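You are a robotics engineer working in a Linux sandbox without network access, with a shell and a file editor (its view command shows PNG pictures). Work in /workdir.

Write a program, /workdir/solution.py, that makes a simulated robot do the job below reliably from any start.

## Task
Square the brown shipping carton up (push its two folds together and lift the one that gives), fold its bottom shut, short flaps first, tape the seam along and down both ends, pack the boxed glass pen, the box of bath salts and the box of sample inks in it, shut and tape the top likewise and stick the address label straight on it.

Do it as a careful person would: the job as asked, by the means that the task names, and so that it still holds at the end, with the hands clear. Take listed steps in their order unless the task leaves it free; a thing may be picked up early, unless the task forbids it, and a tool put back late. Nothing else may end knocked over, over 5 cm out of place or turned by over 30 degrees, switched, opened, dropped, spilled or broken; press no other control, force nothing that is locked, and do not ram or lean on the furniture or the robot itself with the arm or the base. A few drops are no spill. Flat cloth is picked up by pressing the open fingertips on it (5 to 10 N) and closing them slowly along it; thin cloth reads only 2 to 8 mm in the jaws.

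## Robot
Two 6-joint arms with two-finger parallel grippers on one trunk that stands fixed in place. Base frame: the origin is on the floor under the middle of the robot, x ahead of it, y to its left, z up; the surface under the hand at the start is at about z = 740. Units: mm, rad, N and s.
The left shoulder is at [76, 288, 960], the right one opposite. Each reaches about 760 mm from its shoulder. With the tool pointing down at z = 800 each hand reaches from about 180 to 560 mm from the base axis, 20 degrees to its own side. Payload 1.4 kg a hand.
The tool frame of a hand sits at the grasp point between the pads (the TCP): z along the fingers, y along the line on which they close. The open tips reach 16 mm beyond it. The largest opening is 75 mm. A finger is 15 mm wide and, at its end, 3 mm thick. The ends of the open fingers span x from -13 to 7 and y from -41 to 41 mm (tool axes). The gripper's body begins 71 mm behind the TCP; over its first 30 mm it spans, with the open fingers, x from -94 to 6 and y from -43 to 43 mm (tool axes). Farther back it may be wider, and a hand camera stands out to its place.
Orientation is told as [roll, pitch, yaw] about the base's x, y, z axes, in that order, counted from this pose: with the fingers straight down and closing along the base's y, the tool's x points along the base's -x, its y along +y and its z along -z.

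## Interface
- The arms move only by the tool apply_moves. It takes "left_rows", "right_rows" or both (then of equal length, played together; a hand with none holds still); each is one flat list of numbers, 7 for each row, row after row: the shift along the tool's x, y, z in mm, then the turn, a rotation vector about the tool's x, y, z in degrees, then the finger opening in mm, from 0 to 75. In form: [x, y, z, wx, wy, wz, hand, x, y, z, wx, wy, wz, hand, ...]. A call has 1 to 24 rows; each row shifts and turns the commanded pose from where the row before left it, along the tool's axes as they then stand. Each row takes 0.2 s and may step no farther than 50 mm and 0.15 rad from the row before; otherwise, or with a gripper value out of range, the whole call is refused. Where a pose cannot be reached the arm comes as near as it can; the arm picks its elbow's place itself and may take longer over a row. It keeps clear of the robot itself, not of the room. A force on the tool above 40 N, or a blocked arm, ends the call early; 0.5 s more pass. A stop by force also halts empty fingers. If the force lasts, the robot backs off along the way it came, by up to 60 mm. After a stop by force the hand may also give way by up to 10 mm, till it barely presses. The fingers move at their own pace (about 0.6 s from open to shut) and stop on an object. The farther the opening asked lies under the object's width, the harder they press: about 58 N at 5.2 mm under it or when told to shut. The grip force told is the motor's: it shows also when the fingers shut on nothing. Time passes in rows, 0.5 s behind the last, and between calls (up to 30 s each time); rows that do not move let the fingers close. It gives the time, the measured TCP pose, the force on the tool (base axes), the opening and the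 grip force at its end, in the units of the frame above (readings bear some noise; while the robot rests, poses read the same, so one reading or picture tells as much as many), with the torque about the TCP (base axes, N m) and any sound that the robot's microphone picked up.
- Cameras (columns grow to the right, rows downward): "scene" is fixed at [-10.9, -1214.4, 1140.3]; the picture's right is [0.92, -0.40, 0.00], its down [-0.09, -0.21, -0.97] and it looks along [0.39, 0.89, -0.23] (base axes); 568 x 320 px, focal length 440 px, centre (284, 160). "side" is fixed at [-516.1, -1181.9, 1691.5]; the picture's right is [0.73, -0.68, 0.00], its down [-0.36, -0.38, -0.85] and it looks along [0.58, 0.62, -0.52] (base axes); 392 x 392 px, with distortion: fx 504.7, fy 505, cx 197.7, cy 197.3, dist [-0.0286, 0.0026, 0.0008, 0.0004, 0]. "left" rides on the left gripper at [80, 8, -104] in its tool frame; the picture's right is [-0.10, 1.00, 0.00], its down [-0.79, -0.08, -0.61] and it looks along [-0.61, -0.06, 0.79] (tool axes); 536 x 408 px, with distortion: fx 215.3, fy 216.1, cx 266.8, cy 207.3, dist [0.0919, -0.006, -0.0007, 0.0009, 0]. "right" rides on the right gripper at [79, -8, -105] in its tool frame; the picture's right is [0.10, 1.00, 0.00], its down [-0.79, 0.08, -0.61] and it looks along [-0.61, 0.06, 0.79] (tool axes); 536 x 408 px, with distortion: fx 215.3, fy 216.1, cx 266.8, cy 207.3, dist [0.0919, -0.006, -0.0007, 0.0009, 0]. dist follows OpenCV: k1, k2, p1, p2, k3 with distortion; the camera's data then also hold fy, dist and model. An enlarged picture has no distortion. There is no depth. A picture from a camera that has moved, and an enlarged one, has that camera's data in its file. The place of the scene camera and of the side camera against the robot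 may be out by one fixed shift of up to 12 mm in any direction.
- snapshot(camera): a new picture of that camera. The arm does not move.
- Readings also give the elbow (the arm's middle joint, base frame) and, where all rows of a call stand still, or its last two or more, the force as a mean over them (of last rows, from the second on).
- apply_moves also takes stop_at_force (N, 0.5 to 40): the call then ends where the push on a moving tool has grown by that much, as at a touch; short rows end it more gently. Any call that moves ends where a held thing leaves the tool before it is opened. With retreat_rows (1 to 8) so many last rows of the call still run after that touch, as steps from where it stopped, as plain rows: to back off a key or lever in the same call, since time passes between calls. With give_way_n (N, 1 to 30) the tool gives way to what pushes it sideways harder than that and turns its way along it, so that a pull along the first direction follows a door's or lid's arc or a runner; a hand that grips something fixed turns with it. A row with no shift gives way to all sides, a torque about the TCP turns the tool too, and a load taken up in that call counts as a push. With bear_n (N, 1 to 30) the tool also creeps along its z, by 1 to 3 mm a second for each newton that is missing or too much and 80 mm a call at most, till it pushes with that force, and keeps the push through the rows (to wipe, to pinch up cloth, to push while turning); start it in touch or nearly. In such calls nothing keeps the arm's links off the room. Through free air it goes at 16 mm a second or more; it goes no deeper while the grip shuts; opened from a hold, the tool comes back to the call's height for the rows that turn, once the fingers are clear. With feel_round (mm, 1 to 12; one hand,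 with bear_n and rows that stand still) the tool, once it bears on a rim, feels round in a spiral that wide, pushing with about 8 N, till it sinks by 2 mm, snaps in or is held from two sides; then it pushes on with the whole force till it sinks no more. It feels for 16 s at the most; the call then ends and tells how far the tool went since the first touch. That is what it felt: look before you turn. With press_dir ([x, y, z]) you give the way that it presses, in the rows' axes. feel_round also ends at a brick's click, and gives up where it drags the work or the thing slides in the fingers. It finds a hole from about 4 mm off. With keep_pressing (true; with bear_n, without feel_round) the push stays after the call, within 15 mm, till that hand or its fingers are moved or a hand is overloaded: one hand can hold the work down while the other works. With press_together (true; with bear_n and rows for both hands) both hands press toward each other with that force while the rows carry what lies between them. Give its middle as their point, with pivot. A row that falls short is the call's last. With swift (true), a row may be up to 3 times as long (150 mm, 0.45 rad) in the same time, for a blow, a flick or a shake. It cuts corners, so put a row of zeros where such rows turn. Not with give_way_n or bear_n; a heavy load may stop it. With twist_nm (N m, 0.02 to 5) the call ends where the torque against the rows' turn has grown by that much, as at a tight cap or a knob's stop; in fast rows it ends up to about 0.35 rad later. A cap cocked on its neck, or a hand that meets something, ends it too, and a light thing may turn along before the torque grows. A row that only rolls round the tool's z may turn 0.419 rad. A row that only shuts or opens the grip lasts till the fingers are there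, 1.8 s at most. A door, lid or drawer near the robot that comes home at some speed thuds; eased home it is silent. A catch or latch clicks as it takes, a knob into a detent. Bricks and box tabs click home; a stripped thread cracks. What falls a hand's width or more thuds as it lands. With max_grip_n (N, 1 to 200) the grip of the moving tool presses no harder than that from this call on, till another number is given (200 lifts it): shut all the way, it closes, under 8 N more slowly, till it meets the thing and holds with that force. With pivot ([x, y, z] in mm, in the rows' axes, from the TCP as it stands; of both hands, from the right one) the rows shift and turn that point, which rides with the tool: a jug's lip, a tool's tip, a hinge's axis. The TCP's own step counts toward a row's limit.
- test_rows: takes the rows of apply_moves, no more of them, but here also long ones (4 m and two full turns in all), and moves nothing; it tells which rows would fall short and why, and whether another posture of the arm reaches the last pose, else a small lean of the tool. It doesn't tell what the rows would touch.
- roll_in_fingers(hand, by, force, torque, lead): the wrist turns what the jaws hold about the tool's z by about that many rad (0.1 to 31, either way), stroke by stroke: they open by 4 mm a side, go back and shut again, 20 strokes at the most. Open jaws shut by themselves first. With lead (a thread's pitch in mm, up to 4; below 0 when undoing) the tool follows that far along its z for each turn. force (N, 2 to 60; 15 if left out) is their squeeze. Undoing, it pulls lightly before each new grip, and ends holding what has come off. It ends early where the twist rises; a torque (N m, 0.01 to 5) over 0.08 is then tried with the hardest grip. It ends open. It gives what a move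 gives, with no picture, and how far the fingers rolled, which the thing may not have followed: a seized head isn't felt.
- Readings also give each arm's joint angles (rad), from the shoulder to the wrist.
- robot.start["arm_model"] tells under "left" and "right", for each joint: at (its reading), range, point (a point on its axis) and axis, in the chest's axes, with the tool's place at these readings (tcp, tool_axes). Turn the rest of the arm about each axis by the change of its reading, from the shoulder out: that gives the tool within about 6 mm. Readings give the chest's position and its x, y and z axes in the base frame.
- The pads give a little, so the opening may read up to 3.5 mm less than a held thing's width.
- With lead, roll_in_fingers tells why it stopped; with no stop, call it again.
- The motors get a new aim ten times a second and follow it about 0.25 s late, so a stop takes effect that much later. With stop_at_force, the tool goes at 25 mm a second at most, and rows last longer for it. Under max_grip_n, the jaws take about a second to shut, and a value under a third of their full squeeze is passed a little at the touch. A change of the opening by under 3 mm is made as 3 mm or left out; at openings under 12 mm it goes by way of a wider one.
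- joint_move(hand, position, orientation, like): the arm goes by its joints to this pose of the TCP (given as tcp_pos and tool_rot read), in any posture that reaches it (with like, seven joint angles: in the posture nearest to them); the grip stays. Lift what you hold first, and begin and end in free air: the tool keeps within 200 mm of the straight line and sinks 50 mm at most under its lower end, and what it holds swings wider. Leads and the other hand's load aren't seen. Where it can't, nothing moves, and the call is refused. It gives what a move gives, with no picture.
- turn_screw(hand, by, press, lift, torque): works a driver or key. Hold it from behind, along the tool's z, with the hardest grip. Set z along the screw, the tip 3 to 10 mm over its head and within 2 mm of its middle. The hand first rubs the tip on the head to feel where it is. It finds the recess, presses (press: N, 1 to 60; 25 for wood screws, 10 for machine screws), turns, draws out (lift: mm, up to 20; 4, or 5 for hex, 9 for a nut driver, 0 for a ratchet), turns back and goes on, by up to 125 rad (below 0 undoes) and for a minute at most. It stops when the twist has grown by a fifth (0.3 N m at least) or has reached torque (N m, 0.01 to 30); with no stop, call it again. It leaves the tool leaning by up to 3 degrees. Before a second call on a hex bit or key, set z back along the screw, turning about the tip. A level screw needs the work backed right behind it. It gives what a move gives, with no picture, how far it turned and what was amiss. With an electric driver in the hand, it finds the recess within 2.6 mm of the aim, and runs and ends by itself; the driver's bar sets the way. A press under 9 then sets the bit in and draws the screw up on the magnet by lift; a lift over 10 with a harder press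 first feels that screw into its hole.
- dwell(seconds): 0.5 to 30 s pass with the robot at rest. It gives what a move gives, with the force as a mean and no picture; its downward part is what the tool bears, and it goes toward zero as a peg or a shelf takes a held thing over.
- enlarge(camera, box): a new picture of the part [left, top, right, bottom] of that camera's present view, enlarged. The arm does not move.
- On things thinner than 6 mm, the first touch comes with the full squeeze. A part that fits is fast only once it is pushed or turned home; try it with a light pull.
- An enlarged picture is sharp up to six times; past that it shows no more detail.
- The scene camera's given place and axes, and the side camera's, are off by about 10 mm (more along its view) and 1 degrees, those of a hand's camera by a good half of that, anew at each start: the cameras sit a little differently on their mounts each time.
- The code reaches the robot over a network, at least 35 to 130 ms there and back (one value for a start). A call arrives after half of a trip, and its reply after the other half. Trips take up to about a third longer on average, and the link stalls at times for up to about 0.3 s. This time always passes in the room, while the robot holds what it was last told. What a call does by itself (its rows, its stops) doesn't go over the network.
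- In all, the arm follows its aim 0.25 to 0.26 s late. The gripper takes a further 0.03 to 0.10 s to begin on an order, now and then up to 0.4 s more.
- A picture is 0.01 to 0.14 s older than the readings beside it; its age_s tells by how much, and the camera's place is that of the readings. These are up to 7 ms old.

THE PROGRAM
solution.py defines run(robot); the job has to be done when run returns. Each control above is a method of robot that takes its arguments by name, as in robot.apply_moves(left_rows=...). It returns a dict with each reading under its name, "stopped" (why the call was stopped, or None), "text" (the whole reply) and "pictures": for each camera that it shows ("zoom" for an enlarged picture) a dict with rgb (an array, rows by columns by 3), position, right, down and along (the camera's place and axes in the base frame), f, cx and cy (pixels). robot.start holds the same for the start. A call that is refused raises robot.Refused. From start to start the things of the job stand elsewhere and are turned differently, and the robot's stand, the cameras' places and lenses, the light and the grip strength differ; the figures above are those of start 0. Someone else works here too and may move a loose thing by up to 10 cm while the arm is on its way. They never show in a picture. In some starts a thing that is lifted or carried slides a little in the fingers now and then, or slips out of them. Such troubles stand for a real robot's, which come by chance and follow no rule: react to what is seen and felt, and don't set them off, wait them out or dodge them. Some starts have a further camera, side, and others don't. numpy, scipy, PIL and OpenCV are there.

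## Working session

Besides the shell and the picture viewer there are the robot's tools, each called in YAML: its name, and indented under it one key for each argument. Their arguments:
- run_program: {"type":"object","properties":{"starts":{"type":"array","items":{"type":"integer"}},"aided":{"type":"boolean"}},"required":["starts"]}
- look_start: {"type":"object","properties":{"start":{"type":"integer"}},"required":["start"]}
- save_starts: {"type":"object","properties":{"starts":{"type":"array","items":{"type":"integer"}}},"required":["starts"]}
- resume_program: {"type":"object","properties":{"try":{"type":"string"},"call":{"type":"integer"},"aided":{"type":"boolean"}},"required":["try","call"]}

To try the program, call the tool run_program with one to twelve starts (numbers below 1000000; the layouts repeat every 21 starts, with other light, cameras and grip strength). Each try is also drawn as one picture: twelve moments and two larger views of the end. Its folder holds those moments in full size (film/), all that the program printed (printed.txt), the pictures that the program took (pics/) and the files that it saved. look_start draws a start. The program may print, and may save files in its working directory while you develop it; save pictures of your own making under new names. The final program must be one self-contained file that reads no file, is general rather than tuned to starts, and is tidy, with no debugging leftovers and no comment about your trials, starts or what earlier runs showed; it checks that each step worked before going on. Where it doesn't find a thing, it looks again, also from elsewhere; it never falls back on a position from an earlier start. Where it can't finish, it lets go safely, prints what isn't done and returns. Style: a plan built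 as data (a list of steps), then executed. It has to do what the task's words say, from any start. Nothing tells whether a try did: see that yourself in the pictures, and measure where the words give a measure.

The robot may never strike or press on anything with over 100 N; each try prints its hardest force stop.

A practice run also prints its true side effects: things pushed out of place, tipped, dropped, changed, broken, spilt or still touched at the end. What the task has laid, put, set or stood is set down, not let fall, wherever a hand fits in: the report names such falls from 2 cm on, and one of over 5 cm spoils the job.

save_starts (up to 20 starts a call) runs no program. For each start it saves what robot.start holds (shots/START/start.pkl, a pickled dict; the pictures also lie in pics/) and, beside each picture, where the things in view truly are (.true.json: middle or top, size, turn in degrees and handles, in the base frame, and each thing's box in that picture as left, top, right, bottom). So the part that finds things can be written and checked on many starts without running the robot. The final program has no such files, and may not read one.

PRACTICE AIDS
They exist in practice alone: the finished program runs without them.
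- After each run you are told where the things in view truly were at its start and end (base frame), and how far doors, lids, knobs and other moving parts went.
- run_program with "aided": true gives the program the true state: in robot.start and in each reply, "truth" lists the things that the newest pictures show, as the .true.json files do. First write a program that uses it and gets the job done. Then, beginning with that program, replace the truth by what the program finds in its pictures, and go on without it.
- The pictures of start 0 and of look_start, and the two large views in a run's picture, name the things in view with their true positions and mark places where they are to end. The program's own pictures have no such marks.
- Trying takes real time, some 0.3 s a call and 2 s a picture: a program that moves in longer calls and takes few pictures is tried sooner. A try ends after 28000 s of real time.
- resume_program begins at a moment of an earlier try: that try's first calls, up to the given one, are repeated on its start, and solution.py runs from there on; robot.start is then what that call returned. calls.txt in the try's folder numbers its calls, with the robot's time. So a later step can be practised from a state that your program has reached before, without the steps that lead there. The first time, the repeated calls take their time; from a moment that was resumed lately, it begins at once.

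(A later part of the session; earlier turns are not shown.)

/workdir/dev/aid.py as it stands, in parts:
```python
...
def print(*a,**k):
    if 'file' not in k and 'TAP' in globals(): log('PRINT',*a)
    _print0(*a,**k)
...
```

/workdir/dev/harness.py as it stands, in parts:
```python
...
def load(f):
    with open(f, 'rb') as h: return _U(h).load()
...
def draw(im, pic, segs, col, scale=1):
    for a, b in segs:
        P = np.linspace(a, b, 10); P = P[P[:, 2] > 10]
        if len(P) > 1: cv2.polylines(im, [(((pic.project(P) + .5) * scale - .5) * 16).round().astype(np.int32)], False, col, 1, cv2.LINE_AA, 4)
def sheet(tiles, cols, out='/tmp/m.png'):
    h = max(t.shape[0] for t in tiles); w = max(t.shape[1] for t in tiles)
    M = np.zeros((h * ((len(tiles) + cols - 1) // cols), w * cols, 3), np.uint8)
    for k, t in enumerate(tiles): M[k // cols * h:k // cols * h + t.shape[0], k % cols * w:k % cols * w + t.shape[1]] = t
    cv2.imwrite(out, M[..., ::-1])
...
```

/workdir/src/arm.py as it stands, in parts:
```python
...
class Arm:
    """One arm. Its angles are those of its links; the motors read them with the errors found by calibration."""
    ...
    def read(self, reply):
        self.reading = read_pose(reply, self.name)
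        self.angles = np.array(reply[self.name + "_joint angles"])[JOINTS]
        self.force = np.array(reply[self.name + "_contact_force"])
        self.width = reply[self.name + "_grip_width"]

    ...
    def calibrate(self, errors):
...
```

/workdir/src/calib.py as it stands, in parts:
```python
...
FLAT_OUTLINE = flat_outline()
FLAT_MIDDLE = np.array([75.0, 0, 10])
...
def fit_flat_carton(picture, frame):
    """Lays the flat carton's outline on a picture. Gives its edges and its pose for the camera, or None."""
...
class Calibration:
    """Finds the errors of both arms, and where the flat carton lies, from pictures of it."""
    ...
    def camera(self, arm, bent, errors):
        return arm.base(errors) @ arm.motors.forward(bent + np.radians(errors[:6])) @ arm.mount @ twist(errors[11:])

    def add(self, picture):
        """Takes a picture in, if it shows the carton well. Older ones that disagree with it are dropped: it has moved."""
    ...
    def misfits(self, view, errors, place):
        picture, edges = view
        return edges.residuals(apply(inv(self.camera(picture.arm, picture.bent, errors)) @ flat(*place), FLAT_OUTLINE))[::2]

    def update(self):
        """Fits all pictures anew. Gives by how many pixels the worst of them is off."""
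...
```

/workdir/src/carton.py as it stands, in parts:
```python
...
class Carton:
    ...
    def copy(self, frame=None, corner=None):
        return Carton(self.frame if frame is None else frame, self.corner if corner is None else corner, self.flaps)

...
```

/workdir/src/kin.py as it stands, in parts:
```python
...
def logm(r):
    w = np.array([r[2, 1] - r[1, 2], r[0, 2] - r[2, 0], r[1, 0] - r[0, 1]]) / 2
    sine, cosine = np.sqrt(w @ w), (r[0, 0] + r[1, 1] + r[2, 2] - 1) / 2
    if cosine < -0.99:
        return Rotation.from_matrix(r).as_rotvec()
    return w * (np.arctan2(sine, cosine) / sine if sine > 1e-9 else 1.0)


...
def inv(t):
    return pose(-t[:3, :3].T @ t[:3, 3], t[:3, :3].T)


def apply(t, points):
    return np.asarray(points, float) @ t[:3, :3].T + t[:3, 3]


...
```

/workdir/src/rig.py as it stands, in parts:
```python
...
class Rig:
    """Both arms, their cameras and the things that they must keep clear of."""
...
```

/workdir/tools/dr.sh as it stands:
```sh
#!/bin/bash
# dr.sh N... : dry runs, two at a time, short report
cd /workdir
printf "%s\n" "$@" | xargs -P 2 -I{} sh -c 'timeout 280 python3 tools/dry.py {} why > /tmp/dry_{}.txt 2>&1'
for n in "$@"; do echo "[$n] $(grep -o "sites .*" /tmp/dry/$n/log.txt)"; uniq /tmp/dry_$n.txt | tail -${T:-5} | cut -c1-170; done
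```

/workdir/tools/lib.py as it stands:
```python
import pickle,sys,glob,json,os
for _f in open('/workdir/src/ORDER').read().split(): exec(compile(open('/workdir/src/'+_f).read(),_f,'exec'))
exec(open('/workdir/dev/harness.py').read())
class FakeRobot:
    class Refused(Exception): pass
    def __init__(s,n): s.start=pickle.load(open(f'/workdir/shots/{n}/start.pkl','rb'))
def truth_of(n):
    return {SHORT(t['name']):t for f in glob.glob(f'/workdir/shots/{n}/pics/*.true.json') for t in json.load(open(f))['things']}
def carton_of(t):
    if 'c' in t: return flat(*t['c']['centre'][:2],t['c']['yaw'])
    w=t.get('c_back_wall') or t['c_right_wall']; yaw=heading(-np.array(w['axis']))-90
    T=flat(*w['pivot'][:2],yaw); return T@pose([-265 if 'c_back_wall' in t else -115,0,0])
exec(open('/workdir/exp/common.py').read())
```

run_program:
  starts: [5,6,7,8,9,10,11,12]
  aided: true

```text
start 5: the program ran to its end; ended at 100 s after 50 calls; force stops 0; side effects: none; picture: runs/058_start5/film.png
truly, at the start (base frame, mm): brown shipping carton middle [441.0, -193.0, 742.0], turned -90.0 degrees; boxed glass pen middle [455.0, 187.0, 756.0], turned 81.0 degrees; brown shipping carton inside top [391.0, -193.0, 818.0], turned -90.0 degrees; box of bath salts middle [607.0, 89.0, 760.0], turned 140.0 degrees; box of sample inks middle [484.0, -17.0, 762.0], turned 144.0 degrees; address label middle [646.0, -72.0, 815.0], turned -80.0 degrees; brown shipping carton left bottom flap middle [351.0, -153.0, 748.0], turned to 0.0 degrees (shut 90.0, open 0.0); brown shipping carton front bottom flap middle [347.0, -193.0, 742.0], turned to 0.0 degrees (shut 90.0, open 0.0); brown shipping carton left wall middle [441.0, -153.0, 748.0], turned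 to 2.0 degrees (shut 90.0, open 0.0); brown shipping carton back bottom flap middle [346.0, -343.0, 751.0], turned to 0.0 degrees (shut 90.0, open 0.0); brown shipping carton back wall middle [440.0, -343.0, 751.0], turned to 178.0 degrees (shut 90.0, open 0.0); brown shipping carton right bottom flap middle [350.0, -383.0, 744.0], turned to -0.0 degrees (shut 90.0, open 0.0); brown shipping carton left top flap middle [531.0, -153.0, 748.0], turned to 0.0 degrees (shut 90.0, open 0.0); brown shipping carton front top flap middle [534.0, -194.0, 742.0], turned to 0.0 degrees (shut 90.0, open 0.0); brown shipping carton right wall middle [440.0, -383.0, 744.0], turned to 2.0 degrees (shut 90.0, open 0.0); brown shipping carton back top flap middle [534.0, -343.0, 751.0], turned to 0.0 degrees (shut 90.0, open 0.0)
truly, at the end (base frame, mm): brown shipping carton middle [441.0, -193.0, 742.0], turned -90.0 degrees; boxed glass pen middle [455.0, 187.0, 756.0], turned 81.0 degrees; brown shipping carton inside top [391.0, -193.0, 818.0], turned -90.0 degrees; box of bath salts middle [607.0, 89.0, 760.0], turned 140.0 degrees; box of sample inks middle [484.0, -17.0, 762.0], turned 144.0 degrees; address label middle [646.0, -72.0, 815.0], turned -80.0 degrees; brown shipping carton back top flap middle [534.0, -343.0, 751.0], turned to 0.0 degrees (shut 90.0, open 0.0); brown shipping carton back wall middle [440.0, -343.0, 751.0], turned to 178.0 degrees (shut 90.0, open 0.0); brown shipping carton right wall middle [440.0, -383.0, 744.0], turned to 2.0 degrees (shut 90.0, open 0.0); brown shipping carton front top flap middle [534.0, -194.0, 742.0], turned to 0.0 degrees (shut 90.0, open 0.0); brown shipping carton back bottom flap middle [346.0, -343.0, 751.0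], turned to 0.0 degrees (shut 90.0, open 0.0); brown shipping carton left top flap middle [531.0, -153.0, 748.0], turned to 0.0 degrees (shut 90.0, open 0.0); brown shipping carton right bottom flap middle [350.0, -383.0, 744.0], turned to -0.0 degrees (shut 90.0, open 0.0); brown shipping carton left wall middle [441.0, -153.0, 748.0], turned to 2.0 degrees (shut 90.0, open 0.0); brown shipping carton front bottom flap middle [347.0, -193.0, 742.0], turned to 0.0 degrees (shut 90.0, open 0.0); brown shipping carton left bottom flap middle [351.0, -153.0, 748.0], turned to 0.0 degrees (shut 90.0, open 0.0)
truly, parts that move: brown shipping carton left bottom flap turns from 90 (shut) to 0 (open) degrees: 0 at the start, 0 to 0 on the way, 0 at the end; brown shipping carton front bottom flap turns from 90 (shut) to 0 (open) degrees: 0 at the start, 0 to 0 on the way, 0 at the end; brown shipping carton left wall turns from 90 (shut) to 0 (open) degrees: 2 at the start, 2 to 2 on the way, 2 at the end; brown shipping carton back bottom flap turns from 90 (shut) to 0 (open) degrees: 0 at the start, 0 to 0 on the way, 0 at the end; brown shipping carton back wall turns from 90 (shut) to 0 (open) degrees: 178 at the start, 178 to 178 on the way, 178 at the end; brown shipping carton right bottom flap turns from 90 (shut) to 0 (open) degrees: -0 at the start, -0 to -0 on the way, -0 at the end; brown shipping carton left top flap turns from 90 (shut) to 0 (open) degrees: 0 at the start, 0 to 0 on the way, 0 at the end; brown shipping carton front top flap turns from 90 (shut) to 0 (open) degrees: 0 at the start, 0 to 0 on the way, 0 at the end
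stopped after step 2

start 6: the program ran to its end; ended at 95 s after 48 calls; force stops 0; side effects: none; picture: runs/058_start6/film.png
truly, at the start (base frame, mm): brown shipping carton middle [482.0, -117.0, 742.0], turned -86.0 degrees; boxed glass pen middle [393.0, 162.0, 756.0], turned -112.0 degrees; brown shipping carton inside top [432.0, -120.0, 818.0], turned -86.0 degrees; box of bath salts middle [511.0, 323.0, 760.0], turned -104.0 degrees; box of sample inks middle [547.0, 114.0, 762.0], turned -52.0 degrees; address label middle [663.0, 167.0, 815.0], turned -115.0 degrees; brown shipping carton left bottom flap middle [389.0, -83.0, 748.0], turned to 0.0 degrees (shut 90.0, open 0.0); brown shipping carton front bottom flap middle [388.0, -123.0, 742.0], turned to 0.0 degrees (shut 90.0, open 0.0); brown shipping carton left wall middle [479.0, -77.0, 748.0], turned to 2.0 degrees (shut 90.0, open 0.0); brown shipping carton back bottom flap middle [398.0, -273.0, 751.0], turned to 0.0 degrees (shut 90.0, open 0.0); brown shipping carton right bottom flap middle [405.0, -313.0, 744.0], turned to -0.0 degrees (shut 90.0, open 0.0); brown shipping carton back wall middle [492.0, -266.0, 751.0], turned to 178.0 degrees (shut 90.0, open 0.0); brown shipping carton left top flap middle [568.0, -71.0, 748.0], turned to 0.0 degrees (shut 90.0, open 0.0); label feeder middle [686.0, 156.0, 777.0], turned -115.0 degrees; brown shipping carton front top flap middle [575.0, -110.0, 742.0], turned to 0.0 degrees (shut 90.0, open 0.0); brown shipping carton right wall middle [495.0, -307.0, 744.0], turned to 2.0 degrees (shut 90.0, open 0.0)
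truly, at the end (base frame, mm): boxed glass pen middle [393.0, 162.0, 756.0], turned -112.0 degrees; brown shipping carton inside top [432.0, -120.0, 818.0], turned -86.0 degrees; box of bath salts middle [511.0, 323.0, 760.0], turned -104.0 degrees; box of sample inks middle [547.0, 114.0, 762.0], turned -52.0 degrees; address label middle [663.0, 167.0, 815.0], turned -115.0 degrees; brown shipping carton left bottom flap middle [389.0, -83.0, 748.0], turned to 0.0 degrees (shut 90.0, open 0.0); brown shipping carton left wall middle [479.0, -77.0, 748.0], turned to 2.0 degrees (shut 90.0, open 0.0); brown shipping carton front bottom flap middle [388.0, -123.0, 742.0], turned to 0.0 degrees (shut 90.0, open 0.0); brown shipping carton left top flap middle [568.0, -71.0, 748.0], turned to 0.0 degrees (shut 90.0, open 0.0); brown shipping carton front top flap middle [575.0, -110.0, 742.0], turned to 0.0 degrees (shut 90.0, open 0.0); red tape gun middle [569.0, -528.0, 769.0], turned 0.0 degrees; label feeder middle [686.0, 156.0, 777.0], turned -115.0 degrees; brown shipping carton back bottom flap middle [398.0, -273.0, 751.0], turned to 0.0 degrees (shut 90.0, open 0.0); brown shipping carton back wall middle [492.0, -266.0, 751.0], turned to 178.0 degrees (shut 90.0, open 0.0); brown shipping carton right bottom flap middle [405.0, -313.0, 744.0], turned to -0.0 degrees (shut 90.0, open 0.0); brown shipping carton right wall middle [495.0, -307.0, 744.0], turned to 2.0 degrees (shut 90.0, open 0.0)
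truly, parts that move: brown shipping carton left bottom flap turns from 90 (shut) to 0 (open) degrees: 0 at the start, 0 to 0 on the way, 0 at the end; brown shipping carton front bottom flap turns from 90 (shut) to 0 (open) degrees: 0 at the start, 0 to 0 on the way, 0 at the end; brown shipping carton left wall turns from 90 (shut) to 0 (open) degrees: 2 at the start, 2 to 2 on the way, 2 at the end; brown shipping carton back bottom flap turns from 90 (shut) to 0 (open) degrees: 0 at the start, 0 to 0 on the way, 0 at the end; brown shipping carton right bottom flap turns from 90 (shut) to 0 (open) degrees: -0 at the start, -0 to -0 on the way, -0 at the end; brown shipping carton back wall turns from 90 (shut) to 0 (open) degrees: 178 at the start, 178 to 178 on the way, 178 at the end; brown shipping carton left top flap turns from 90 (shut) to 0 (open) degrees: 0 at the start, 0 to 0 on the way, 0 at the end; brown shipping carton front top flap turns from 90 (shut) to 0 (open) degrees: 0 at the start, 0 to 0 on the way, 0 at the end
stopped after step 2

start 7: the program ran to its end; ended at 96 s after 47 calls; force stops 0; side effects: none; picture: runs/058_start7/film.png
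truly, at the start (base frame, mm): brown shipping carton middle [513.0, -252.0, 742.0], turned -68.0 degrees; boxed glass pen middle [379.0, 36.0, 756.0], turned -112.0 degrees; brown shipping carton inside top [467.0, -270.0, 818.0], turned -68.0 degrees; box of bath salts middle [510.0, -34.0, 760.0], turned 12.0 degrees; box of sample inks middle [633.0, 122.0, 762.0], turned 91.0 degrees; address label middle [616.0, -28.0, 815.0], turned -89.0 degrees; brown shipping carton left bottom flap middle [414.0, -249.0, 748.0], turned to 0.0 degrees (shut 90.0, open 0.0); brown shipping carton front bottom flap middle [426.0, -287.0, 742.0], turned to 0.0 degrees (shut 90.0, open 0.0); brown shipping carton left wall middle [498.0, -214.0, 748.0], turned to 2.0 degrees (shut 90.0, open 0.0); brown shipping carton back bottom flap middle [483.0, -426.0, 751.0], turned to 0.0 degrees (shut 90.0, open 0.0); brown shipping carton left top flap middle [581.0, -180.0, 748.0], turned to 0.0 degrees (shut 90.0, open 0.0); brown shipping carton front top flap middle [600.0, -216.0, 742.0], turned to 0.0 degrees (shut 90.0, open 0.0); brown shipping carton back wall middle [570.0, -390.0, 751.0], turned to 178.0 degrees (shut 90.0, open 0.0); brown shipping carton right bottom flap middle [502.0, -462.0, 744.0], turned to -0.0 degrees (shut 90.0, open 0.0); brown shipping carton back top flap middle [657.0, -355.0, 751.0], turned to 0.0 degrees (shut 90.0, open 0.0); label feeder middle [642.0, -27.0, 777.0], turned -89.0 degrees
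truly, at the end (base frame, mm): brown shipping carton middle [513.0, -252.0, 742.0], turned -68.0 degrees; boxed glass pen middle [379.0, 36.0, 756.0], turned -112.0 degrees; brown shipping carton inside top [467.0, -270.0, 818.0], turned -68.0 degrees; box of bath salts middle [510.0, -34.0, 760.0], turned 12.0 degrees; box of sample inks middle [633.0, 122.0, 762.0], turned 91.0 degrees; address label middle [616.0, -28.0, 815.0], turned -89.0 degrees; red tape gun middle [501.0, -663.0, 769.0], turned -2.0 degrees; brown shipping carton right bottom flap middle [502.0, -462.0, 744.0], turned to -0.0 degrees (shut 90.0, open 0.0); brown shipping carton back bottom flap middle [483.0, -426.0, 751.0], turned to 0.0 degrees (shut 90.0, open 0.0); label feeder middle [642.0, -27.0, 777.0], turned -89.0 degrees; brown shipping carton back wall middle [570.0, -390.0, 751.0], turned to 178.0 degrees (shut 90.0, open 0.0); brown shipping carton left wall middle [498.0, -214.0, 748.0], turned to 2.0 degrees (shut 90.0, open 0.0); brown shipping carton left bottom flap middle [414.0, -249.0, 748.0], turned to 0.0 degrees (shut 90.0, open 0.0); brown shipping carton left top flap middle [581.0, -180.0, 748.0], turned to 0.0 degrees (shut 90.0, open 0.0); brown shipping carton front bottom flap middle [426.0, -287.0, 742.0], turned to 0.0 degrees (shut 90.0, open 0.0); brown shipping carton front top flap middle [600.0, -216.0, 742.0], turned to 0.0 degrees (shut 90.0, open 0.0)
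truly, parts that move: brown shipping carton left bottom flap turns from 90 (shut) to 0 (open) degrees: 0 at the start, 0 to 0 on the way, 0 at the end; brown shipping carton front bottom flap turns from 90 (shut) to 0 (open) degrees: 0 at the start, 0 to 0 on the way, 0 at the end; brown shipping carton left wall turns from 90 (shut) to 0 (open) degrees: 2 at the start, 2 to 2 on the way, 2 at the end; brown shipping carton back bottom flap turns from 90 (shut) to 0 (open) degrees: 0 at the start, 0 to 0 on the way, 0 at the end; brown shipping carton left top flap turns from 90 (shut) to 0 (open) degrees: 0 at the start, 0 to 0 on the way, 0 at the end; brown shipping carton front top flap turns from 90 (shut) to 0 (open) degrees: 0 at the start, 0 to 0 on the way, 0 at the end; brown shipping carton back wall turns from 90 (shut) to 0 (open) degrees: 178 at the start, 178 to 178 on the way, 178 at the end; brown shipping carton right bottom flap turns from 90 (shut) to 0 (open) degrees: -0 at the start, -0 to -0 on the way, -0 at the end
stopped after step 2

start 8: the program ran to its end; ended at 112 s after 53 calls; force stops 0; side effects: none; picture: runs/058_start8/film.png
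truly, at the start (base frame, mm): brown shipping carton middle [441.0, -200.0, 742.0], turned -69.0 degrees; boxed glass pen middle [366.0, 121.0, 756.0], turned -86.0 degrees; brown shipping carton inside top [395.0, -218.0, 818.0], turned -69.0 degrees; box of bath salts middle [471.0, 168.0, 760.0], turned 174.0 degrees; box of sample inks middle [463.0, 37.0, 762.0], turned 16.0 degrees; address label middle [606.0, 124.0, 815.0], turned -71.0 degrees; brown shipping carton left bottom flap middle [343.0, -195.0, 748.0], turned to 0.0 degrees (shut 90.0, open 0.0); brown shipping carton front bottom flap middle [353.0, -234.0, 742.0], turned to 0.0 degrees (shut 90.0, open 0.0); brown shipping carton left wall middle [427.0, -163.0, 748.0], turned to 2.0 degrees (shut 90.0, open 0.0); brown shipping carton back bottom flap middle [407.0, -374.0, 751.0], turned to 0.0 degrees (shut 90.0, open 0.0); brown shipping carton back wall middle [494.0, -340.0, 751.0], turned to 178.0 degrees (shut 90.0, open 0.0); brown shipping carton right bottom flap middle [425.0, -410.0, 744.0], turned to -0.0 degrees (shut 90.0, open 0.0); brown shipping carton left top flap middle [511.0, -131.0, 748.0], turned to 0.0 degrees (shut 90.0, open 0.0); brown shipping carton front top flap middle [529.0, -167.0, 742.0], turned to 0.0 degrees (shut 90.0, open 0.0); brown shipping carton back top flap middle [582.0, -307.0, 751.0], turned to 0.0 degrees (shut 90.0, open 0.0); red tape gun middle [509.0, -514.0, 769.0], turned 3.0 degrees
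truly, at the end (base frame, mm): brown shipping carton middle [441.0, -200.0, 742.0], turned -69.0 degrees; boxed glass pen middle [366.0, 121.0, 756.0], turned -86.0 degrees; brown shipping carton inside top [395.0, -218.0, 818.0], turned -69.0 degrees; box of bath salts middle [471.0, 168.0, 760.0], turned 174.0 degrees; box of sample inks middle [463.0, 37.0, 762.0], turned 16.0 degrees; address label middle [606.0, 124.0, 815.0], turned -71.0 degrees; red tape gun middle [509.0, -514.0, 769.0], turned 3.0 degrees; brown shipping carton right bottom flap middle [425.0, -410.0, 744.0], turned to -0.0 degrees (shut 90.0, open 0.0); brown shipping carton left top flap middle [511.0, -131.0, 748.0], turned to 0.0 degrees (shut 90.0, open 0.0); brown shipping carton back bottom flap middle [407.0, -374.0, 751.0], turned to 0.0 degrees (shut 90.0, open 0.0); brown shipping carton left wall middle [427.0, -163.0, 748.0], turned to 2.0 degrees (shut 90.0, open 0.0); brown shipping carton back wall middle [494.0, -340.0, 751.0], turned to 178.0 degrees (shut 90.0, open 0.0); brown shipping carton front top flap middle [529.0, -167.0, 742.0], turned to 0.0 degrees (shut 90.0, open 0.0); brown shipping carton left bottom flap middle [343.0, -195.0, 748.0], turned to 0.0 degrees (shut 90.0, open 0.0); label feeder middle [631.0, 132.0, 777.0], turned -71.0 degrees; brown shipping carton back top flap middle [582.0, -307.0, 751.0], turned to 0.0 degrees (shut 90.0, open 0.0)
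truly, parts that move: brown shipping carton left bottom flap turns from 90 (shut) to 0 (open) degrees: 0 at the start, 0 to 0 on the way, 0 at the end; brown shipping carton front bottom flap turns from 90 (shut) to 0 (open) degrees: 0 at the start, 0 to 0 on the way, 0 at the end; brown shipping carton left wall turns from 90 (shut) to 0 (open) degrees: 2 at the start, 2 to 2 on the way, 2 at the end; brown shipping carton back bottom flap turns from 90 (shut) to 0 (open) degrees: 0 at the start, 0 to 0 on the way, 0 at the end; brown shipping carton back wall turns from 90 (shut) to 0 (open) degrees: 178 at the start, 178 to 178 on the way, 178 at the end; brown shipping carton right bottom flap turns from 90 (shut) to 0 (open) degrees: -0 at the start, -0 to -0 on the way, -0 at the end; brown shipping carton left top flap turns from 90 (shut) to 0 (open) degrees: 0 at the start, 0 to 0 on the way, 0 at the end; brown shipping carton front top flap turns from 90 (shut) to 0 (open) degrees: 0 at the start, 0 to 0 on the way, 0 at the end
stopped after step 2

start 9: the program ran to its end; ended at 88 s after 50 calls; force stops 0; side effects: none; picture: runs/058_start9/film.png
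truly, at the start (base frame, mm): brown shipping carton middle [539.0, -157.0, 742.0], turned -101.0 degrees; boxed glass pen middle [524.0, 248.0, 756.0], turned -74.0 degrees; brown shipping carton inside top [490.0, -148.0, 818.0], turned -101.0 degrees; box of bath salts middle [692.0, 233.0, 760.0], turned -124.0 degrees; box of sample inks middle [594.0, 64.0, 762.0], turned -59.0 degrees; address label middle [718.0, 73.0, 815.0], turned -112.0 degrees; brown shipping carton left bottom flap middle [458.0, -101.0, 748.0], turned to 0.0 degrees (shut 90.0, open 0.0); brown shipping carton front bottom flap middle [447.0, -139.0, 742.0], turned to 0.0 degrees (shut 90.0, open 0.0); brown shipping carton back bottom flap middle [419.0, -287.0, 751.0], turned to 0.0 degrees (shut 90.0, open 0.0); brown shipping carton right bottom flap middle [416.0, -327.0, 744.0], turned to -0.0 degrees (shut 90.0, open 0.0); brown shipping carton left wall middle [547.0, -117.0, 748.0], turned to 2.0 degrees (shut 90.0, open 0.0); brown shipping carton back wall middle [511.0, -304.0, 751.0], turned to 178.0 degrees (shut 90.0, open 0.0); brown shipping carton right wall middle [504.0, -344.0, 744.0], turned to 2.0 degrees (shut 90.0, open 0.0)
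truly, at the end (base frame, mm): brown shipping carton middle [539.0, -157.0, 742.0], turned -101.0 degrees; boxed glass pen middle [524.0, 248.0, 756.0], turned -74.0 degrees; brown shipping carton inside top [490.0, -148.0, 818.0], turned -101.0 degrees; box of bath salts middle [692.0, 233.0, 760.0], turned -124.0 degrees; box of sample inks middle [594.0, 64.0, 762.0], turned -59.0 degrees; address label middle [718.0, 73.0, 815.0], turned -112.0 degrees; brown shipping carton left bottom flap middle [458.0, -101.0, 748.0], turned to 0.0 degrees (shut 90.0, open 0.0); brown shipping carton front bottom flap middle [447.0, -139.0, 742.0], turned to 0.0 degrees (shut 90.0, open 0.0); brown shipping carton left wall middle [547.0, -117.0, 748.0], turned to 2.0 degrees (shut 90.0, open 0.0); brown shipping carton right wall middle [504.0, -344.0, 744.0], turned to 2.0 degrees (shut 90.0, open 0.0); brown shipping carton right bottom flap middle [416.0, -327.0, 744.0], turned to -0.0 degrees (shut 90.0, open 0.0); brown shipping carton back wall middle [511.0, -304.0, 751.0], turned to 178.0 degrees (shut 90.0, open 0.0); brown shipping carton right top flap middle [592.0, -360.0, 744.0], turned to -0.0 degrees (shut 90.0, open 0.0); brown shipping carton back bottom flap middle [419.0, -287.0, 751.0], turned to 0.0 degrees (shut 90.0, open 0.0); brown shipping carton back top flap middle [604.0, -321.0, 751.0], turned to 0.0 degrees (shut 90.0, open 0.0); red tape gun middle [616.0, -582.0, 769.0], turned -15.0 degrees
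truly, parts that move: brown shipping carton left bottom flap turns from 90 (shut) to 0 (open) degrees: 0 at the start, 0 to 0 on the way, 0 at the end; brown shipping carton front bottom flap turns from 90 (shut) to 0 (open) degrees: 0 at the start, 0 to 0 on the way, 0 at the end; brown shipping carton back bottom flap turns from 90 (shut) to 0 (open) degrees: 0 at the start, 0 to 0 on the way, 0 at the end; brown shipping carton right bottom flap turns from 90 (shut) to 0 (open) degrees: -0 at the start, -0 to -0 on the way, -0 at the end; brown shipping carton left wall turns from 90 (shut) to 0 (open) degrees: 2 at the start, 2 to 2 on the way, 2 at the end; brown shipping carton back wall turns from 90 (shut) to 0 (open) degrees: 178 at the start, 178 to 178 on the way, 178 at the end; brown shipping carton right wall turns from 90 (shut) to 0 (open) degrees: 2 at the start, 2 to 2 on the way, 2 at the end; brown shipping carton right top flap turns from 90 (shut) to 0 (open) degrees: -0 at the start, -0 to -0 on the way, -0 at the end
stopped after step 2

start 10: the program ran to its end; ended at 113 s after 53 calls; force stops 0; side effects: none; picture: runs/058_start10/film.png
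truly, at the start (base frame, mm): boxed glass pen middle [239.0, 122.0, 756.0], turned -89.0 degrees; brown shipping carton inside top [326.0, -211.0, 818.0], turned -72.0 degrees; box of bath salts middle [382.0, 143.0, 760.0], turned 139.0 degrees; box of sample inks middle [345.0, -2.0, 762.0], turned -133.0 degrees; address label middle [510.0, 115.0, 815.0], turned -110.0 degrees; brown shipping carton left bottom flap middle [275.0, -185.0, 748.0], turned to 0.0 degrees (shut 90.0, open 0.0); brown shipping carton left wall middle [360.0, -158.0, 748.0], turned to 2.0 degrees (shut 90.0, open 0.0); brown shipping carton front bottom flap middle [283.0, -225.0, 742.0], turned to 0.0 degrees (shut 90.0, open 0.0); brown shipping carton left top flap middle [446.0, -130.0, 748.0], turned to 0.0 degrees (shut 90.0, open 0.0); brown shipping carton front top flap middle [462.0, -167.0, 742.0], turned to 0.0 degrees (shut 90.0, open 0.0); brown shipping carton back bottom flap middle [329.0, -367.0, 751.0], turned to 0.0 degrees (shut 90.0, open 0.0); brown shipping carton back wall middle [419.0, -339.0, 751.0], turned to 178.0 degrees (shut 90.0, open 0.0); brown shipping carton right bottom flap middle [345.0, -404.0, 744.0], turned to -0.0 degrees (shut 90.0, open 0.0); brown shipping carton back top flap middle [508.0, -310.0, 751.0], turned to 0.0 degrees (shut 90.0, open 0.0); label feeder middle [535.0, 106.0, 777.0], turned -110.0 degrees
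truly, at the end (base frame, mm): boxed glass pen middle [239.0, 122.0, 756.0], turned -89.0 degrees; brown shipping carton inside top [326.0, -211.0, 818.0], turned -72.0 degrees; box of bath salts middle [382.0, 143.0, 760.0], turned 139.0 degrees; box of sample inks middle [345.0, -2.0, 762.0], turned -133.0 degrees; address label middle [510.0, 115.0, 815.0], turned -110.0 degrees; red tape gun middle [453.0, -532.0, 769.0], turned 10.0 degrees; label feeder middle [535.0, 106.0, 777.0], turned -110.0 degrees; brown shipping carton right bottom flap middle [345.0, -404.0, 744.0], turned to -0.0 degrees (shut 90.0, open 0.0); brown shipping carton right wall middle [431.0, -377.0, 744.0], turned to 2.0 degrees (shut 90.0, open 0.0); brown shipping carton back bottom flap middle [329.0, -367.0, 751.0], turned to 0.0 degrees (shut 90.0, open 0.0); brown shipping carton back wall middle [419.0, -339.0, 751.0], turned to 178.0 degrees (shut 90.0, open 0.0); brown shipping carton right top flap middle [516.0, -349.0, 744.0], turned to -0.0 degrees (shut 90.0, open 0.0); brown shipping carton back top flap middle [508.0, -310.0, 751.0], turned to 0.0 degrees (shut 90.0, open 0.0); brown shipping carton left top flap middle [446.0, -130.0, 748.0], turned to 0.0 degrees (shut 90.0, open 0.0); brown shipping carton left wall middle [360.0, -158.0, 748.0], turned to 2.0 degrees (shut 90.0, open 0.0)
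truly, parts that move: brown shipping carton left bottom flap turns from 90 (shut) to 0 (open) degrees: 0 at the start, 0 to 0 on the way, 0 at the end; brown shipping carton left wall turns from 90 (shut) to 0 (open) degrees: 2 at the start, 2 to 2 on the way, 2 at the end; brown shipping carton front bottom flap turns from 90 (shut) to 0 (open) degrees: 0 at the start, 0 to 0 on the way, 0 at the end; brown shipping carton left top flap turns from 90 (shut) to 0 (open) degrees: 0 at the start, 0 to 0 on the way, 0 at the end; brown shipping carton front top flap turns from 90 (shut) to 0 (open) degrees: 0 at the start, 0 to 0 on the way, 0 at the end; brown shipping carton back bottom flap turns from 90 (shut) to 0 (open) degrees: 0 at the start, 0 to 0 on the way, 0 at the end; brown shipping carton back wall turns from 90 (shut) to 0 (open) degrees: 178 at the start, 178 to 178 on the way, 178 at the end; brown shipping carton right bottom flap turns from 90 (shut) to 0 (open) degrees: -0 at the start, -0 to -0 on the way, -0 at the end
stopped after step 2

start 11: the program ran to its end; ended at 100 s after 54 calls; force stops 0; side effects: none; picture: runs/058_start11/film.png
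truly, at the start (base frame, mm): brown shipping carton middle [471.0, -138.0, 742.0], turned -80.0 degrees; boxed glass pen middle [401.0, 272.0, 756.0], turned 113.0 degrees; brown shipping carton inside top [422.0, -146.0, 818.0], turned -80.0 degrees; box of bath salts middle [511.0, 205.0, 760.0], turned -92.0 degrees; box of sample inks middle [597.0, 73.0, 762.0], turned 161.0 degrees; address label middle [604.0, 197.0, 815.0], turned -94.0 degrees; brown shipping carton left bottom flap middle [376.0, -113.0, 748.0], turned to 0.0 degrees (shut 90.0, open 0.0); brown shipping carton front bottom flap middle [379.0, -153.0, 742.0], turned to 0.0 degrees (shut 90.0, open 0.0); brown shipping carton left wall middle [465.0, -98.0, 748.0], turned to 2.0 degrees (shut 90.0, open 0.0); brown shipping carton back bottom flap middle [404.0, -301.0, 751.0], turned to 0.0 degrees (shut 90.0, open 0.0); brown shipping carton right bottom flap middle [414.0, -340.0, 744.0], turned to -0.0 degrees (shut 90.0, open 0.0); brown shipping carton back wall middle [496.0, -286.0, 751.0], turned to 178.0 degrees (shut 90.0, open 0.0); brown shipping carton left top flap middle [553.0, -83.0, 748.0], turned to 0.0 degrees (shut 90.0, open 0.0); brown shipping carton front top flap middle [564.0, -122.0, 742.0], turned to 0.0 degrees (shut 90.0, open 0.0); brown shipping carton right wall middle [503.0, -325.0, 744.0], turned to 2.0 degrees (shut 90.0, open 0.0); brown shipping carton back top flap middle [589.0, -270.0, 751.0], turned to 0.0 degrees (shut 90.0, open 0.0)
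truly, at the end (base frame, mm): brown shipping carton middle [471.0, -138.0, 742.0], turned -80.0 degrees; boxed glass pen middle [401.0, 272.0, 756.0], turned 113.0 degrees; brown shipping carton inside top [422.0, -146.0, 818.0], turned -80.0 degrees; box of bath salts middle [511.0, 205.0, 760.0], turned -92.0 degrees; box of sample inks middle [597.0, 73.0, 762.0], turned 161.0 degrees; address label middle [604.0, 197.0, 815.0], turned -94.0 degrees; brown shipping carton right bottom flap middle [414.0, -340.0, 744.0], turned to -0.0 degrees (shut 90.0, open 0.0); brown shipping carton back bottom flap middle [404.0, -301.0, 751.0], turned to 0.0 degrees (shut 90.0, open 0.0); brown shipping carton right wall middle [503.0, -325.0, 744.0], turned to 2.0 degrees (shut 90.0, open 0.0); brown shipping carton back wall middle [496.0, -286.0, 751.0], turned to 178.0 degrees (shut 90.0, open 0.0); label feeder middle [630.0, 195.0, 777.0], turned -94.0 degrees; brown shipping carton right top flap middle [591.0, -310.0, 744.0], turned to -0.0 degrees (shut 90.0, open 0.0); red tape gun middle [626.0, -553.0, 769.0], turned 30.0 degrees; brown shipping carton back top flap middle [589.0, -270.0, 751.0], turned to 0.0 degrees (shut 90.0, open 0.0); brown shipping carton left wall middle [465.0, -98.0, 748.0], turned to 2.0 degrees (shut 90.0, open 0.0); brown shipping carton front bottom flap middle [379.0, -153.0, 742.0], turned to 0.0 degrees (shut 90.0, open 0.0)
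truly, parts that move: brown shipping carton left bottom flap turns from 90 (shut) to 0 (open) degrees: 0 at the start, 0 to 0 on the way, 0 at the end; brown shipping carton front bottom flap turns from 90 (shut) to 0 (open) degrees: 0 at the start, 0 to 0 on the way, 0 at the end; brown shipping carton left wall turns from 90 (shut) to 0 (open) degrees: 2 at the start, 2 to 2 on the way, 2 at the end; brown shipping carton back bottom flap turns from 90 (shut) to 0 (open) degrees: 0 at the start, 0 to 0 on the way, 0 at the end; brown shipping carton right bottom flap turns from 90 (shut) to 0 (open) degrees: -0 at the start, -0 to -0 on the way, -0 at the end; brown shipping carton back wall turns from 90 (shut) to 0 (open) degrees: 178 at the start, 178 to 178 on the way, 178 at the end; brown shipping carton left top flap turns from 90 (shut) to 0 (open) degrees: 0 at the start, 0 to 0 on the way, 0 at the end; brown shipping carton front top flap turns from 90 (shut) to 0 (open) degrees: 0 at the start, 0 to 0 on the way, 0 at the end
stopped after step 2

start 12: the program ran to its end; ended at 326 s after 150 calls; force stops 0; side effects: none; picture: runs/058_start12/film.png
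truly, at the start (base frame, mm): boxed glass pen middle [276.0, 72.0, 756.0], turned 97.0 degrees; brown shipping carton inside top [445.0, -204.0, 818.0], turned -93.0 degrees; box of bath salts middle [398.0, 168.0, 760.0], turned 151.0 degrees; box of sample inks middle [358.0, -44.0, 762.0], turned -83.0 degrees; address label middle [593.0, 19.0, 815.0], turned -90.0 degrees; brown shipping carton front bottom flap middle [400.0, -201.0, 742.0], turned to 0.0 degrees (shut 90.0, open 0.0); brown shipping carton back bottom flap middle [392.0, -351.0, 751.0], turned to 0.0 degrees (shut 90.0, open 0.0); brown shipping carton left bottom flap middle [407.0, -162.0, 748.0], turned to 0.0 degrees (shut 90.0, open 0.0); brown shipping carton right bottom flap middle [394.0, -391.0, 744.0], turned to -0.0 degrees (shut 90.0, open 0.0); brown shipping carton left wall middle [496.0, -167.0, 748.0], turned to 2.0 degrees (shut 90.0, open 0.0); brown shipping carton back wall middle [486.0, -356.0, 751.0], turned to 178.0 degrees (shut 90.0, open 0.0); brown shipping carton right wall middle [484.0, -397.0, 744.0], turned to 2.0 degrees (shut 90.0, open 0.0); brown shipping carton front top flap middle [588.0, -212.0, 742.0], turned to 0.0 degrees (shut 90.0, open 0.0); brown shipping carton left top flap middle [586.0, -172.0, 748.0], turned to 0.0 degrees (shut 90.0, open 0.0); brown shipping carton back top flap middle [580.0, -362.0, 751.0], turned to 0.0 degrees (shut 90.0, open 0.0); brown shipping carton right top flap middle [573.0, -401.0, 744.0], turned to -0.0 degrees (shut 90.0, open 0.0)
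truly, at the end (base frame, mm): brown shipping carton middle [494.0, -207.0, 742.0], turned -93.0 degrees; boxed glass pen middle [276.0, 72.0, 756.0], turned 97.0 degrees; brown shipping carton inside top [445.0, -204.0, 818.0], turned -93.0 degrees; box of bath salts middle [398.0, 168.0, 760.0], turned 151.0 degrees; box of sample inks middle [358.0, -44.0, 762.0], turned -83.0 degrees; address label middle [593.0, 19.0, 815.0], turned -90.0 degrees; brown shipping carton right bottom flap middle [394.0, -391.0, 744.0], turned to -0.0 degrees (shut 90.0, open 0.0); brown shipping carton right wall middle [484.0, -397.0, 744.0], turned to 2.0 degrees (shut 90.0, open 0.0); brown shipping carton back bottom flap middle [392.0, -351.0, 751.0], turned to 0.0 degrees (shut 90.0, open 0.0); brown shipping carton back wall middle [486.0, -356.0, 751.0], turned to 178.0 degrees (shut 90.0, open 0.0); brown shipping carton right top flap middle [573.0, -401.0, 744.0], turned to -0.0 degrees (shut 90.0, open 0.0); red tape gun middle [491.0, -656.0, 769.0], turned -12.0 degrees; brown shipping carton back top flap middle [580.0, -362.0, 751.0], turned to 0.0 degrees (shut 90.0, open 0.0); brown shipping carton front bottom flap middle [400.0, -201.0, 742.0], turned to 0.0 degrees (shut 90.0, open 0.0); brown shipping carton left bottom flap middle [407.0, -162.0, 748.0], turned to 0.0 degrees (shut 90.0, open 0.0); brown shipping carton front top flap middle [588.0, -212.0, 742.0], turned to 0.0 degrees (shut 90.0, open 0.0)
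truly, parts that move: brown shipping carton front bottom flap turns from 90 (shut) to 0 (open) degrees: 0 at the start, 0 to 0 on the way, 0 at the end; brown shipping carton back bottom flap turns from 90 (shut) to 0 (open) degrees: 0 at the start, 0 to 0 on the way, 0 at the end; brown shipping carton left bottom flap turns from 90 (shut) to 0 (open) degrees: 0 at the start, 0 to 0 on the way, 0 at the end; brown shipping carton right bottom flap turns from 90 (shut) to 0 (open) degrees: -0 at the start, -0 to -0 on the way, -0 at the end; brown shipping carton left wall turns from 90 (shut) to 0 (open) degrees: 2 at the start, 2 to 2 on the way, 2 at the end; brown shipping carton back wall turns from 90 (shut) to 0 (open) degrees: 178 at the start, 178 to 178 on the way, 178 at the end; brown shipping carton right wall turns from 90 (shut) to 0 (open) degrees: 2 at the start, 2 to 2 on the way, 2 at the end; brown shipping carton front top flap turns from 90 (shut) to 0 (open) degrees: 0 at the start, 0 to 0 on the way, 0 at the end
stopped after step 2
```

```bash
cd /workdir; for s in 5 6 7 8 9 10 11 12; do echo "== $s $(grep -E "  table" runs/058_start$s/log.txt | cut -d' ' -f3- | sed 's/  */ /g')"; grep -E "search" runs/058_start$s/log.txt | sed 's/.*err//; s/tilt [0-9.]*//; s/  */ /g' | tr '\n' ';' | cut -c1-200; echo; grep -E "PRINT|>>" runs/058_start$s/log.txt | grep -v "stopped after" | cut -c1-150; done; grep -E "STEP|calib" runs/058_start12/log.txt | cut -c1-250
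```

```text
== 5  table [ 284. -945.] 0.0 board [ 851.8 -310.6]
 [1.4 0.9 0. ] -0.0 ; [ 4.2 -1. 0. ] 0.3 ; [ 0.8 -2. 0.5] 0.3 ; [-2.3 -0.9 0. ] 1.2 ; [-1.9 -1. 0.5] -0.6 ;

== 6  table [ 276.3 -799.9] -0.8 board [805.6 -72.4]
 [ 2.7 -0.4 0. ] -0.1 ; [2.8 1. 0. ] 1.2 ; [ 1.8 -4.8 0.5] 0.5 ; [ 0.5 -4.2 0. ] -0.1 ; [-2.3 -2.8 0.5] 0.4 ;

== 7  table [ 286.2 -949.9] -0.8 board [ 844.8 -278. ]
 [ 3. -4. 0.] -0.1 ; [ 0.2 -5.9 0. ] 0.0 ; [ 2.6 -1.3 0.5] 0.2 ; [ 4.8 -1.1 0. ] -0.1 ; [-2.5 -5.5 0.5] -2.2 ;

== 8  table [ 300. -840.] 0.0 board [ 837.2 -106.3]
 [-0.9 -1.9 0. ] -0.2 ; [1.5 0.5 0. ] 1.0 ; [-0.4 -0.1 0.5] 0.3 ; [ 1.7 -0.8 0. ] 0.7 ; [ 0.3 -1.4 0.5] -0.3 ;

== 9  table [ 354. -869.5] -2.4 board [ 942.7 -245.7]
 [-0.2 -4.7 0. ] 0.3 ; [ 1.3 -1.2 0. ] 0.3 ; [-4.3 2.6 0.5] -1.3 ; [-4.8 -2.3 0. ] 0.7 ; [-0. -1.2 0.5] -6.0 ;

== 10  table [ 170.9 -899.9] -0.8 board [ 724.7 -339.5]
 [-1.2 0.3 0. ] 0.5 ; [0.1 0.5 0. ] 1.1 ; [-1.3 0.6 0.5] 0.2 ; [ 1.1 -0.3 0. ] -0.1 ; [-0.3 -2.5 0.5] 0.4 ;

== 11  table [ 376.8 -849.8] 1.6 board [ 817.4 -111. ]
 [-6.5 -0.4 0. ] -0.4 ; [ 0.8 -3.5 0. ] 0.6 ; [0.1 4.9 0.5] 1.3 ; [-0.2 2.3 0. ] -0.7 ; [1.1 0.2 0.5] 1.4 ;

== 12  table [ 245.6 -939.9] 0.8 board [ 774.2 -308.1]
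 [-16.8 3. 0. ] 0.1 BAD; [ 3.9 -1.2 0. ] -0.3 ; [ 2.4 15.2 0.5] 1.1 BAD; [4.7 1.3 0. ] -0.3 ; [0.4 8.4 0.5] 0.4 ;

0 0s STEP 0 find how the cameras sit on the hands
2 0s STEP 1 find the carton and calibrate the arms on it
135 301s STEP 2 find the table and the things on it
135 301s   calib [ 487.9 -196.6  -92.3] [-1.3  0.6  0.3  5.6  0.4 -0.3  1.2  0.2  4.  -0.8  0.3] [ 0.7 -0.2  0.6  0.  -1.3  2.3 -1.2 -0.2  0.1 -0.2 -0.5]
```

```bash
cd /workdir && cat > /tmp/cal.py <<'E'
exec(open('/workdir/tools/lib.py').read())
N=int(sys.argv[1]); d=glob.glob(f'runs/{sys.argv[2]}_start{N}')[0]
rig=Rig(FakeRobot(N%21)); job=load(glob.glob(d+'/ck_*_s3.pkl')[0])['job']
for a,b in zip(rig.arms,job.rig.arms): a.mount=b.mount; a.calibrate(a.errors); print(a.name,(inv(Arm(a.name,rig.robot.start).mount)@a.mount)[:3,3])
cal=Calibration(rig); out=[]; tiles=[]
_up=Calibration.update
def up(self):
    r=_up(self); out.append(f'{r:.1f}'); return r
Calibration.update=up
for f in sorted(glob.glob(d+'/looks/*.pkl'))[2:int(sys.argv[3])]:
    p=load(f); p.arm=getattr(rig,p.arm); p.frame=cal.camera(p.arm,p.bent,p.arm.errors); n=len(out); out.append(f'|{p.n}{p.arm.name[0]}'); cal.add(p)
    if len(out)==n+1 and len(tiles)<4:
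        im=p.rgb.astype(np.uint8).copy()
        if cal.views: draw(im,p,apply(inv(p.frame)@cal.carton,FLAT_OUTLINE),(255,0,0))
        tiles.append(im)
print(*out)
if tiles: sheet(tiles,2)
E
python3 /tmp/cal.py 12 058 40
```

```text
left [ 3.2  3.7 -1.1]
right [-2.8  4.4  1.3]
|3r 0.2 |4l |7r 0.3 |9r 0.3 |12r 0.3 |14r 0.4 |16r 1.1 |18r 1.2 |20r 1.4 |23l |25l |27l |29l 1.5 |32l 1.5 |35l 1.5 |38l 11.6 0.3 |41l 0.6 |43l 1.4 |45l 2.9 |47l 9.8 0.3 |50l 0.3 |52l 1.2 |55l 8.0 0.2 |56r 0.3 |57l 0.2 |60r 0.4 |62r 0.4 |64r 0.4 |66r 0.6 |69r 0.6 |72r 0.6 |74r 0.6 |77l 0.6 |79l 8.4 0.2 |81l 0.3 |83l 0.3 |86l 0.3 |89l 0.7
```

View /tmp/m.png

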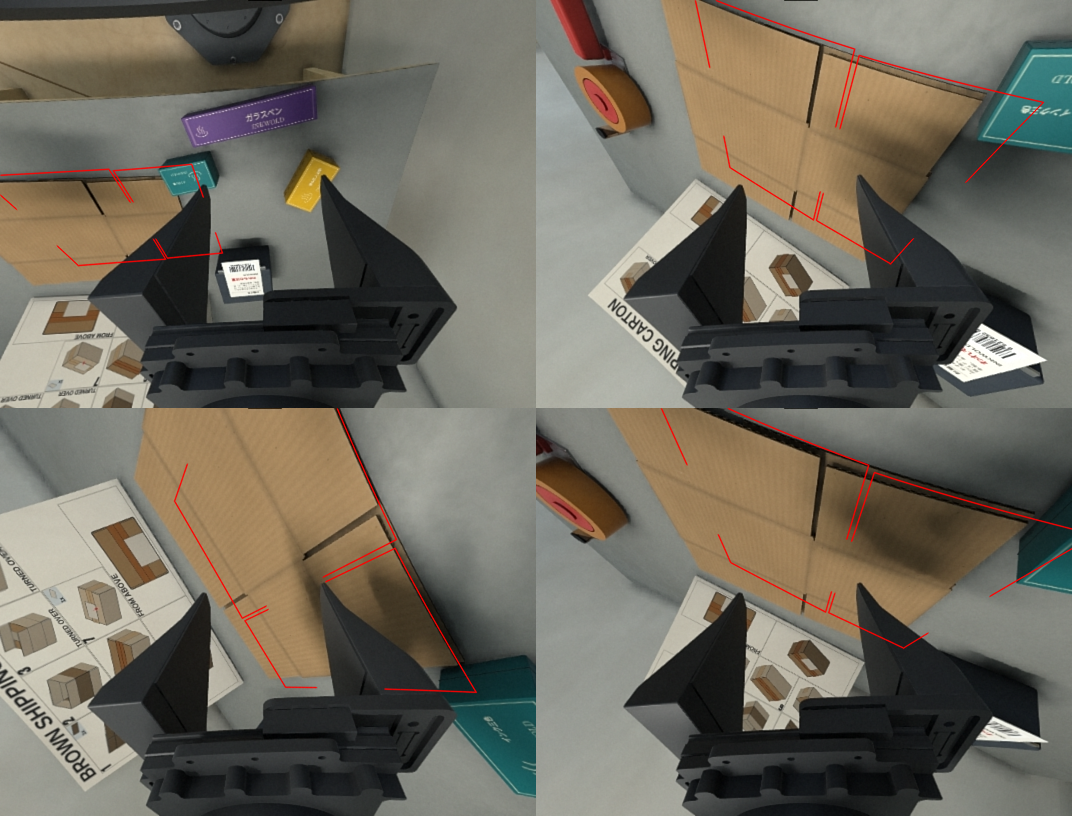

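```bash
cd /workdir && cat > /tmp/cal2.py <<'E'
exec(open('/workdir/tools/lib.py').read())
N=int(sys.argv[1]); d=glob.glob(f'runs/{sys.argv[2]}_start{N}')[0]
job=load(glob.glob(d+'/ck_*_s3.pkl')[0])['job']; rig=job.rig; cal=job.calibration; cal.views=[]
ps=[load(f) for f in sorted(glob.glob(d+'/looks/*.pkl'))]; ps=[p for p in ps if 'calibrate' in p.tag]
for p in ps:
    p.arm=getattr(rig,p.arm); p.frame=cal.camera(p.arm,p.bent,p.arm.errors); f=fit_flat_carton(p,cal.carton)
    if f: cal.views.append((p,f[0])); p.own=f[1]
for k in range(2): cal.update()
print([a.errors for a in rig.arms],len(ps),len(cal.views))
for v in cal.views:
    p=v[0]; m=np.median(np.abs(cal.misfits(v,p.arm.errors,cal.place))); c=cal.camera(p.arm,p.bent,p.arm.errors); e=inv(cal.carton)@c@p.own
    if p.arm.name=='left' and p.n<int(sys.argv[3]) or m>1: print(p.n,p.arm.name[0],f'{m:.1f}',apply(e,FLAT_MIDDLE)-FLAT_MIDDLE,np.degrees(logm(e[:3,:3])),np.degrees(p.bent).round().astype(int))
E
python3 /tmp/cal2.py 12 058 90
```

```text
[array([-1.9,  0.2,  0.6,  5.2, -0.5,  0.4,  1.8,  2.3, -1.7, -0.3, -0.4, -0. , -1. ,  1. ,  0.2, -0.1, -0.1]), array([ 1.1, -0. ,  0.2,  0.2, -1.4,  2.3, -1.8, -2.3, -0.9, -0.2, -0.6,  0.1, -0.2,  0.1,  0.2,  0. ,  0. ])] 57 56
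9 r 2.1 [ 0.4 -3.3 -2.7] [-0.6 -0.5 -0.1] [ 14 -64 153  43 107 -94]
23 l 1.4 [ 1.1 -5.8  0.2] [0.2 0.3 0.1] [46 51 56 41 75 63]
25 l 0.4 [ 0.  -0.5 -0. ] [-0.4  0.3 -0. ] [ 56  51  68  20  94 105]
27 l 0.6 [ 1.  -0.9 -0.4] [-0.2  0.3 -0.3] [58 49 66 27 98 67]
29 l 1.7 [-3.5  2.3 -1.3] [-0.2  0.3  0.3] [ 57  46  58  38 101 -92]
32 l 0.8 [ 1.6 -3.1  0.4] [-0.2  0.2 -0.5] [ 49  27 127 -39  78  94]
35 l 0.4 [-0.6 -0.7  1.9] [-0.1  0.   0.2] [ 89  21  90  45 143 -57]
38 l 10.2 [-4.8 20.9  3.9] [ 0.7 -0.2  0.6] [28 64 33 64 45 72]
41 l 0.9 [-0.4 -0.2  2.9] [-0.3 -0.   0.1] [ 72  36 104 -11 131 -91]
43 l 0.2 [-0.1  0.2  0.5] [-0.5 -0.  -0.2] [ 74  45  31  78 114 -12]
45 l 0.5 [0.  0.9 1.1] [-0.2  0.1 -0.1] [ 68  50  55  41 113 106]
47 l 0.6 [ 0.4 -1.6  2.3] [-0.3  0.2 -0.5] [ 44   5 117   7  71  80]
50 l 0.6 [-0.2 -1.5 -0.5] [-0.3  0.2  0. ] [ 72  49  33  70 122 -59]
52 l 8.9 [-3.7 18.4  5.1] [ 0.8 -0.2  0.8] [35 66 32 56 47 52]
55 l 0.4 [-0.1 -1.7  1.5] [-0.2  0.2  0.2] [ 77  47  80   9 135 -74]
57 l 0.3 [-0.  -1.3  1.2] [-0.3  0.2  0.1] [ 77  47  80   9 135 -74]
77 l 8.2 [-3.6 17.   3.8] [ 0.5 -0.3  0.6] [28 62 40 52 31 80]
79 l 0.5 [-0.6 -1.4  0.3] [-0.3  0.4 -0.3] [ 52  11 130 -20  79 100]
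81 l 0.8 [ 1.  -0.7 -4.3] [1.2 1.  1.1] [ 63  51  31  70 105  -6]
83 l 0.8 [ 1.1 -1.8 -0.5] [-0.3 -0.2 -0.2] [ 46  47  70  22  75 -82]
86 l 0.1 [-1.  -1.5  0.9] [0.2 0.2 0.5] [29 43 92 -1 39 91]
89 l 0.5 [ 0.7 -1.1  2.1] [-0.2 -0.  -0. ] [ 72  44  61  36 125 -76]
92 l 10.0 [-5.1 20.8  3.7] [ 0.7 -0.1  0.7] [31 66 34 54 43 77]
100 l 4.2 [-1.5 14.6  2.5] [ 0.3 -0.2 -0.2] [  42   58   32   58   71 -114]
109 l 3.5 [-2.1  7.7  0.7] [ 0.2 -0.1  0.4] [26 58 62 36 31 78]
135 l 5.1 [ 7.3  4.7 11. ] [ 0.4 -0.8 -0.8] [  42   41   51   49   77 -112]
```

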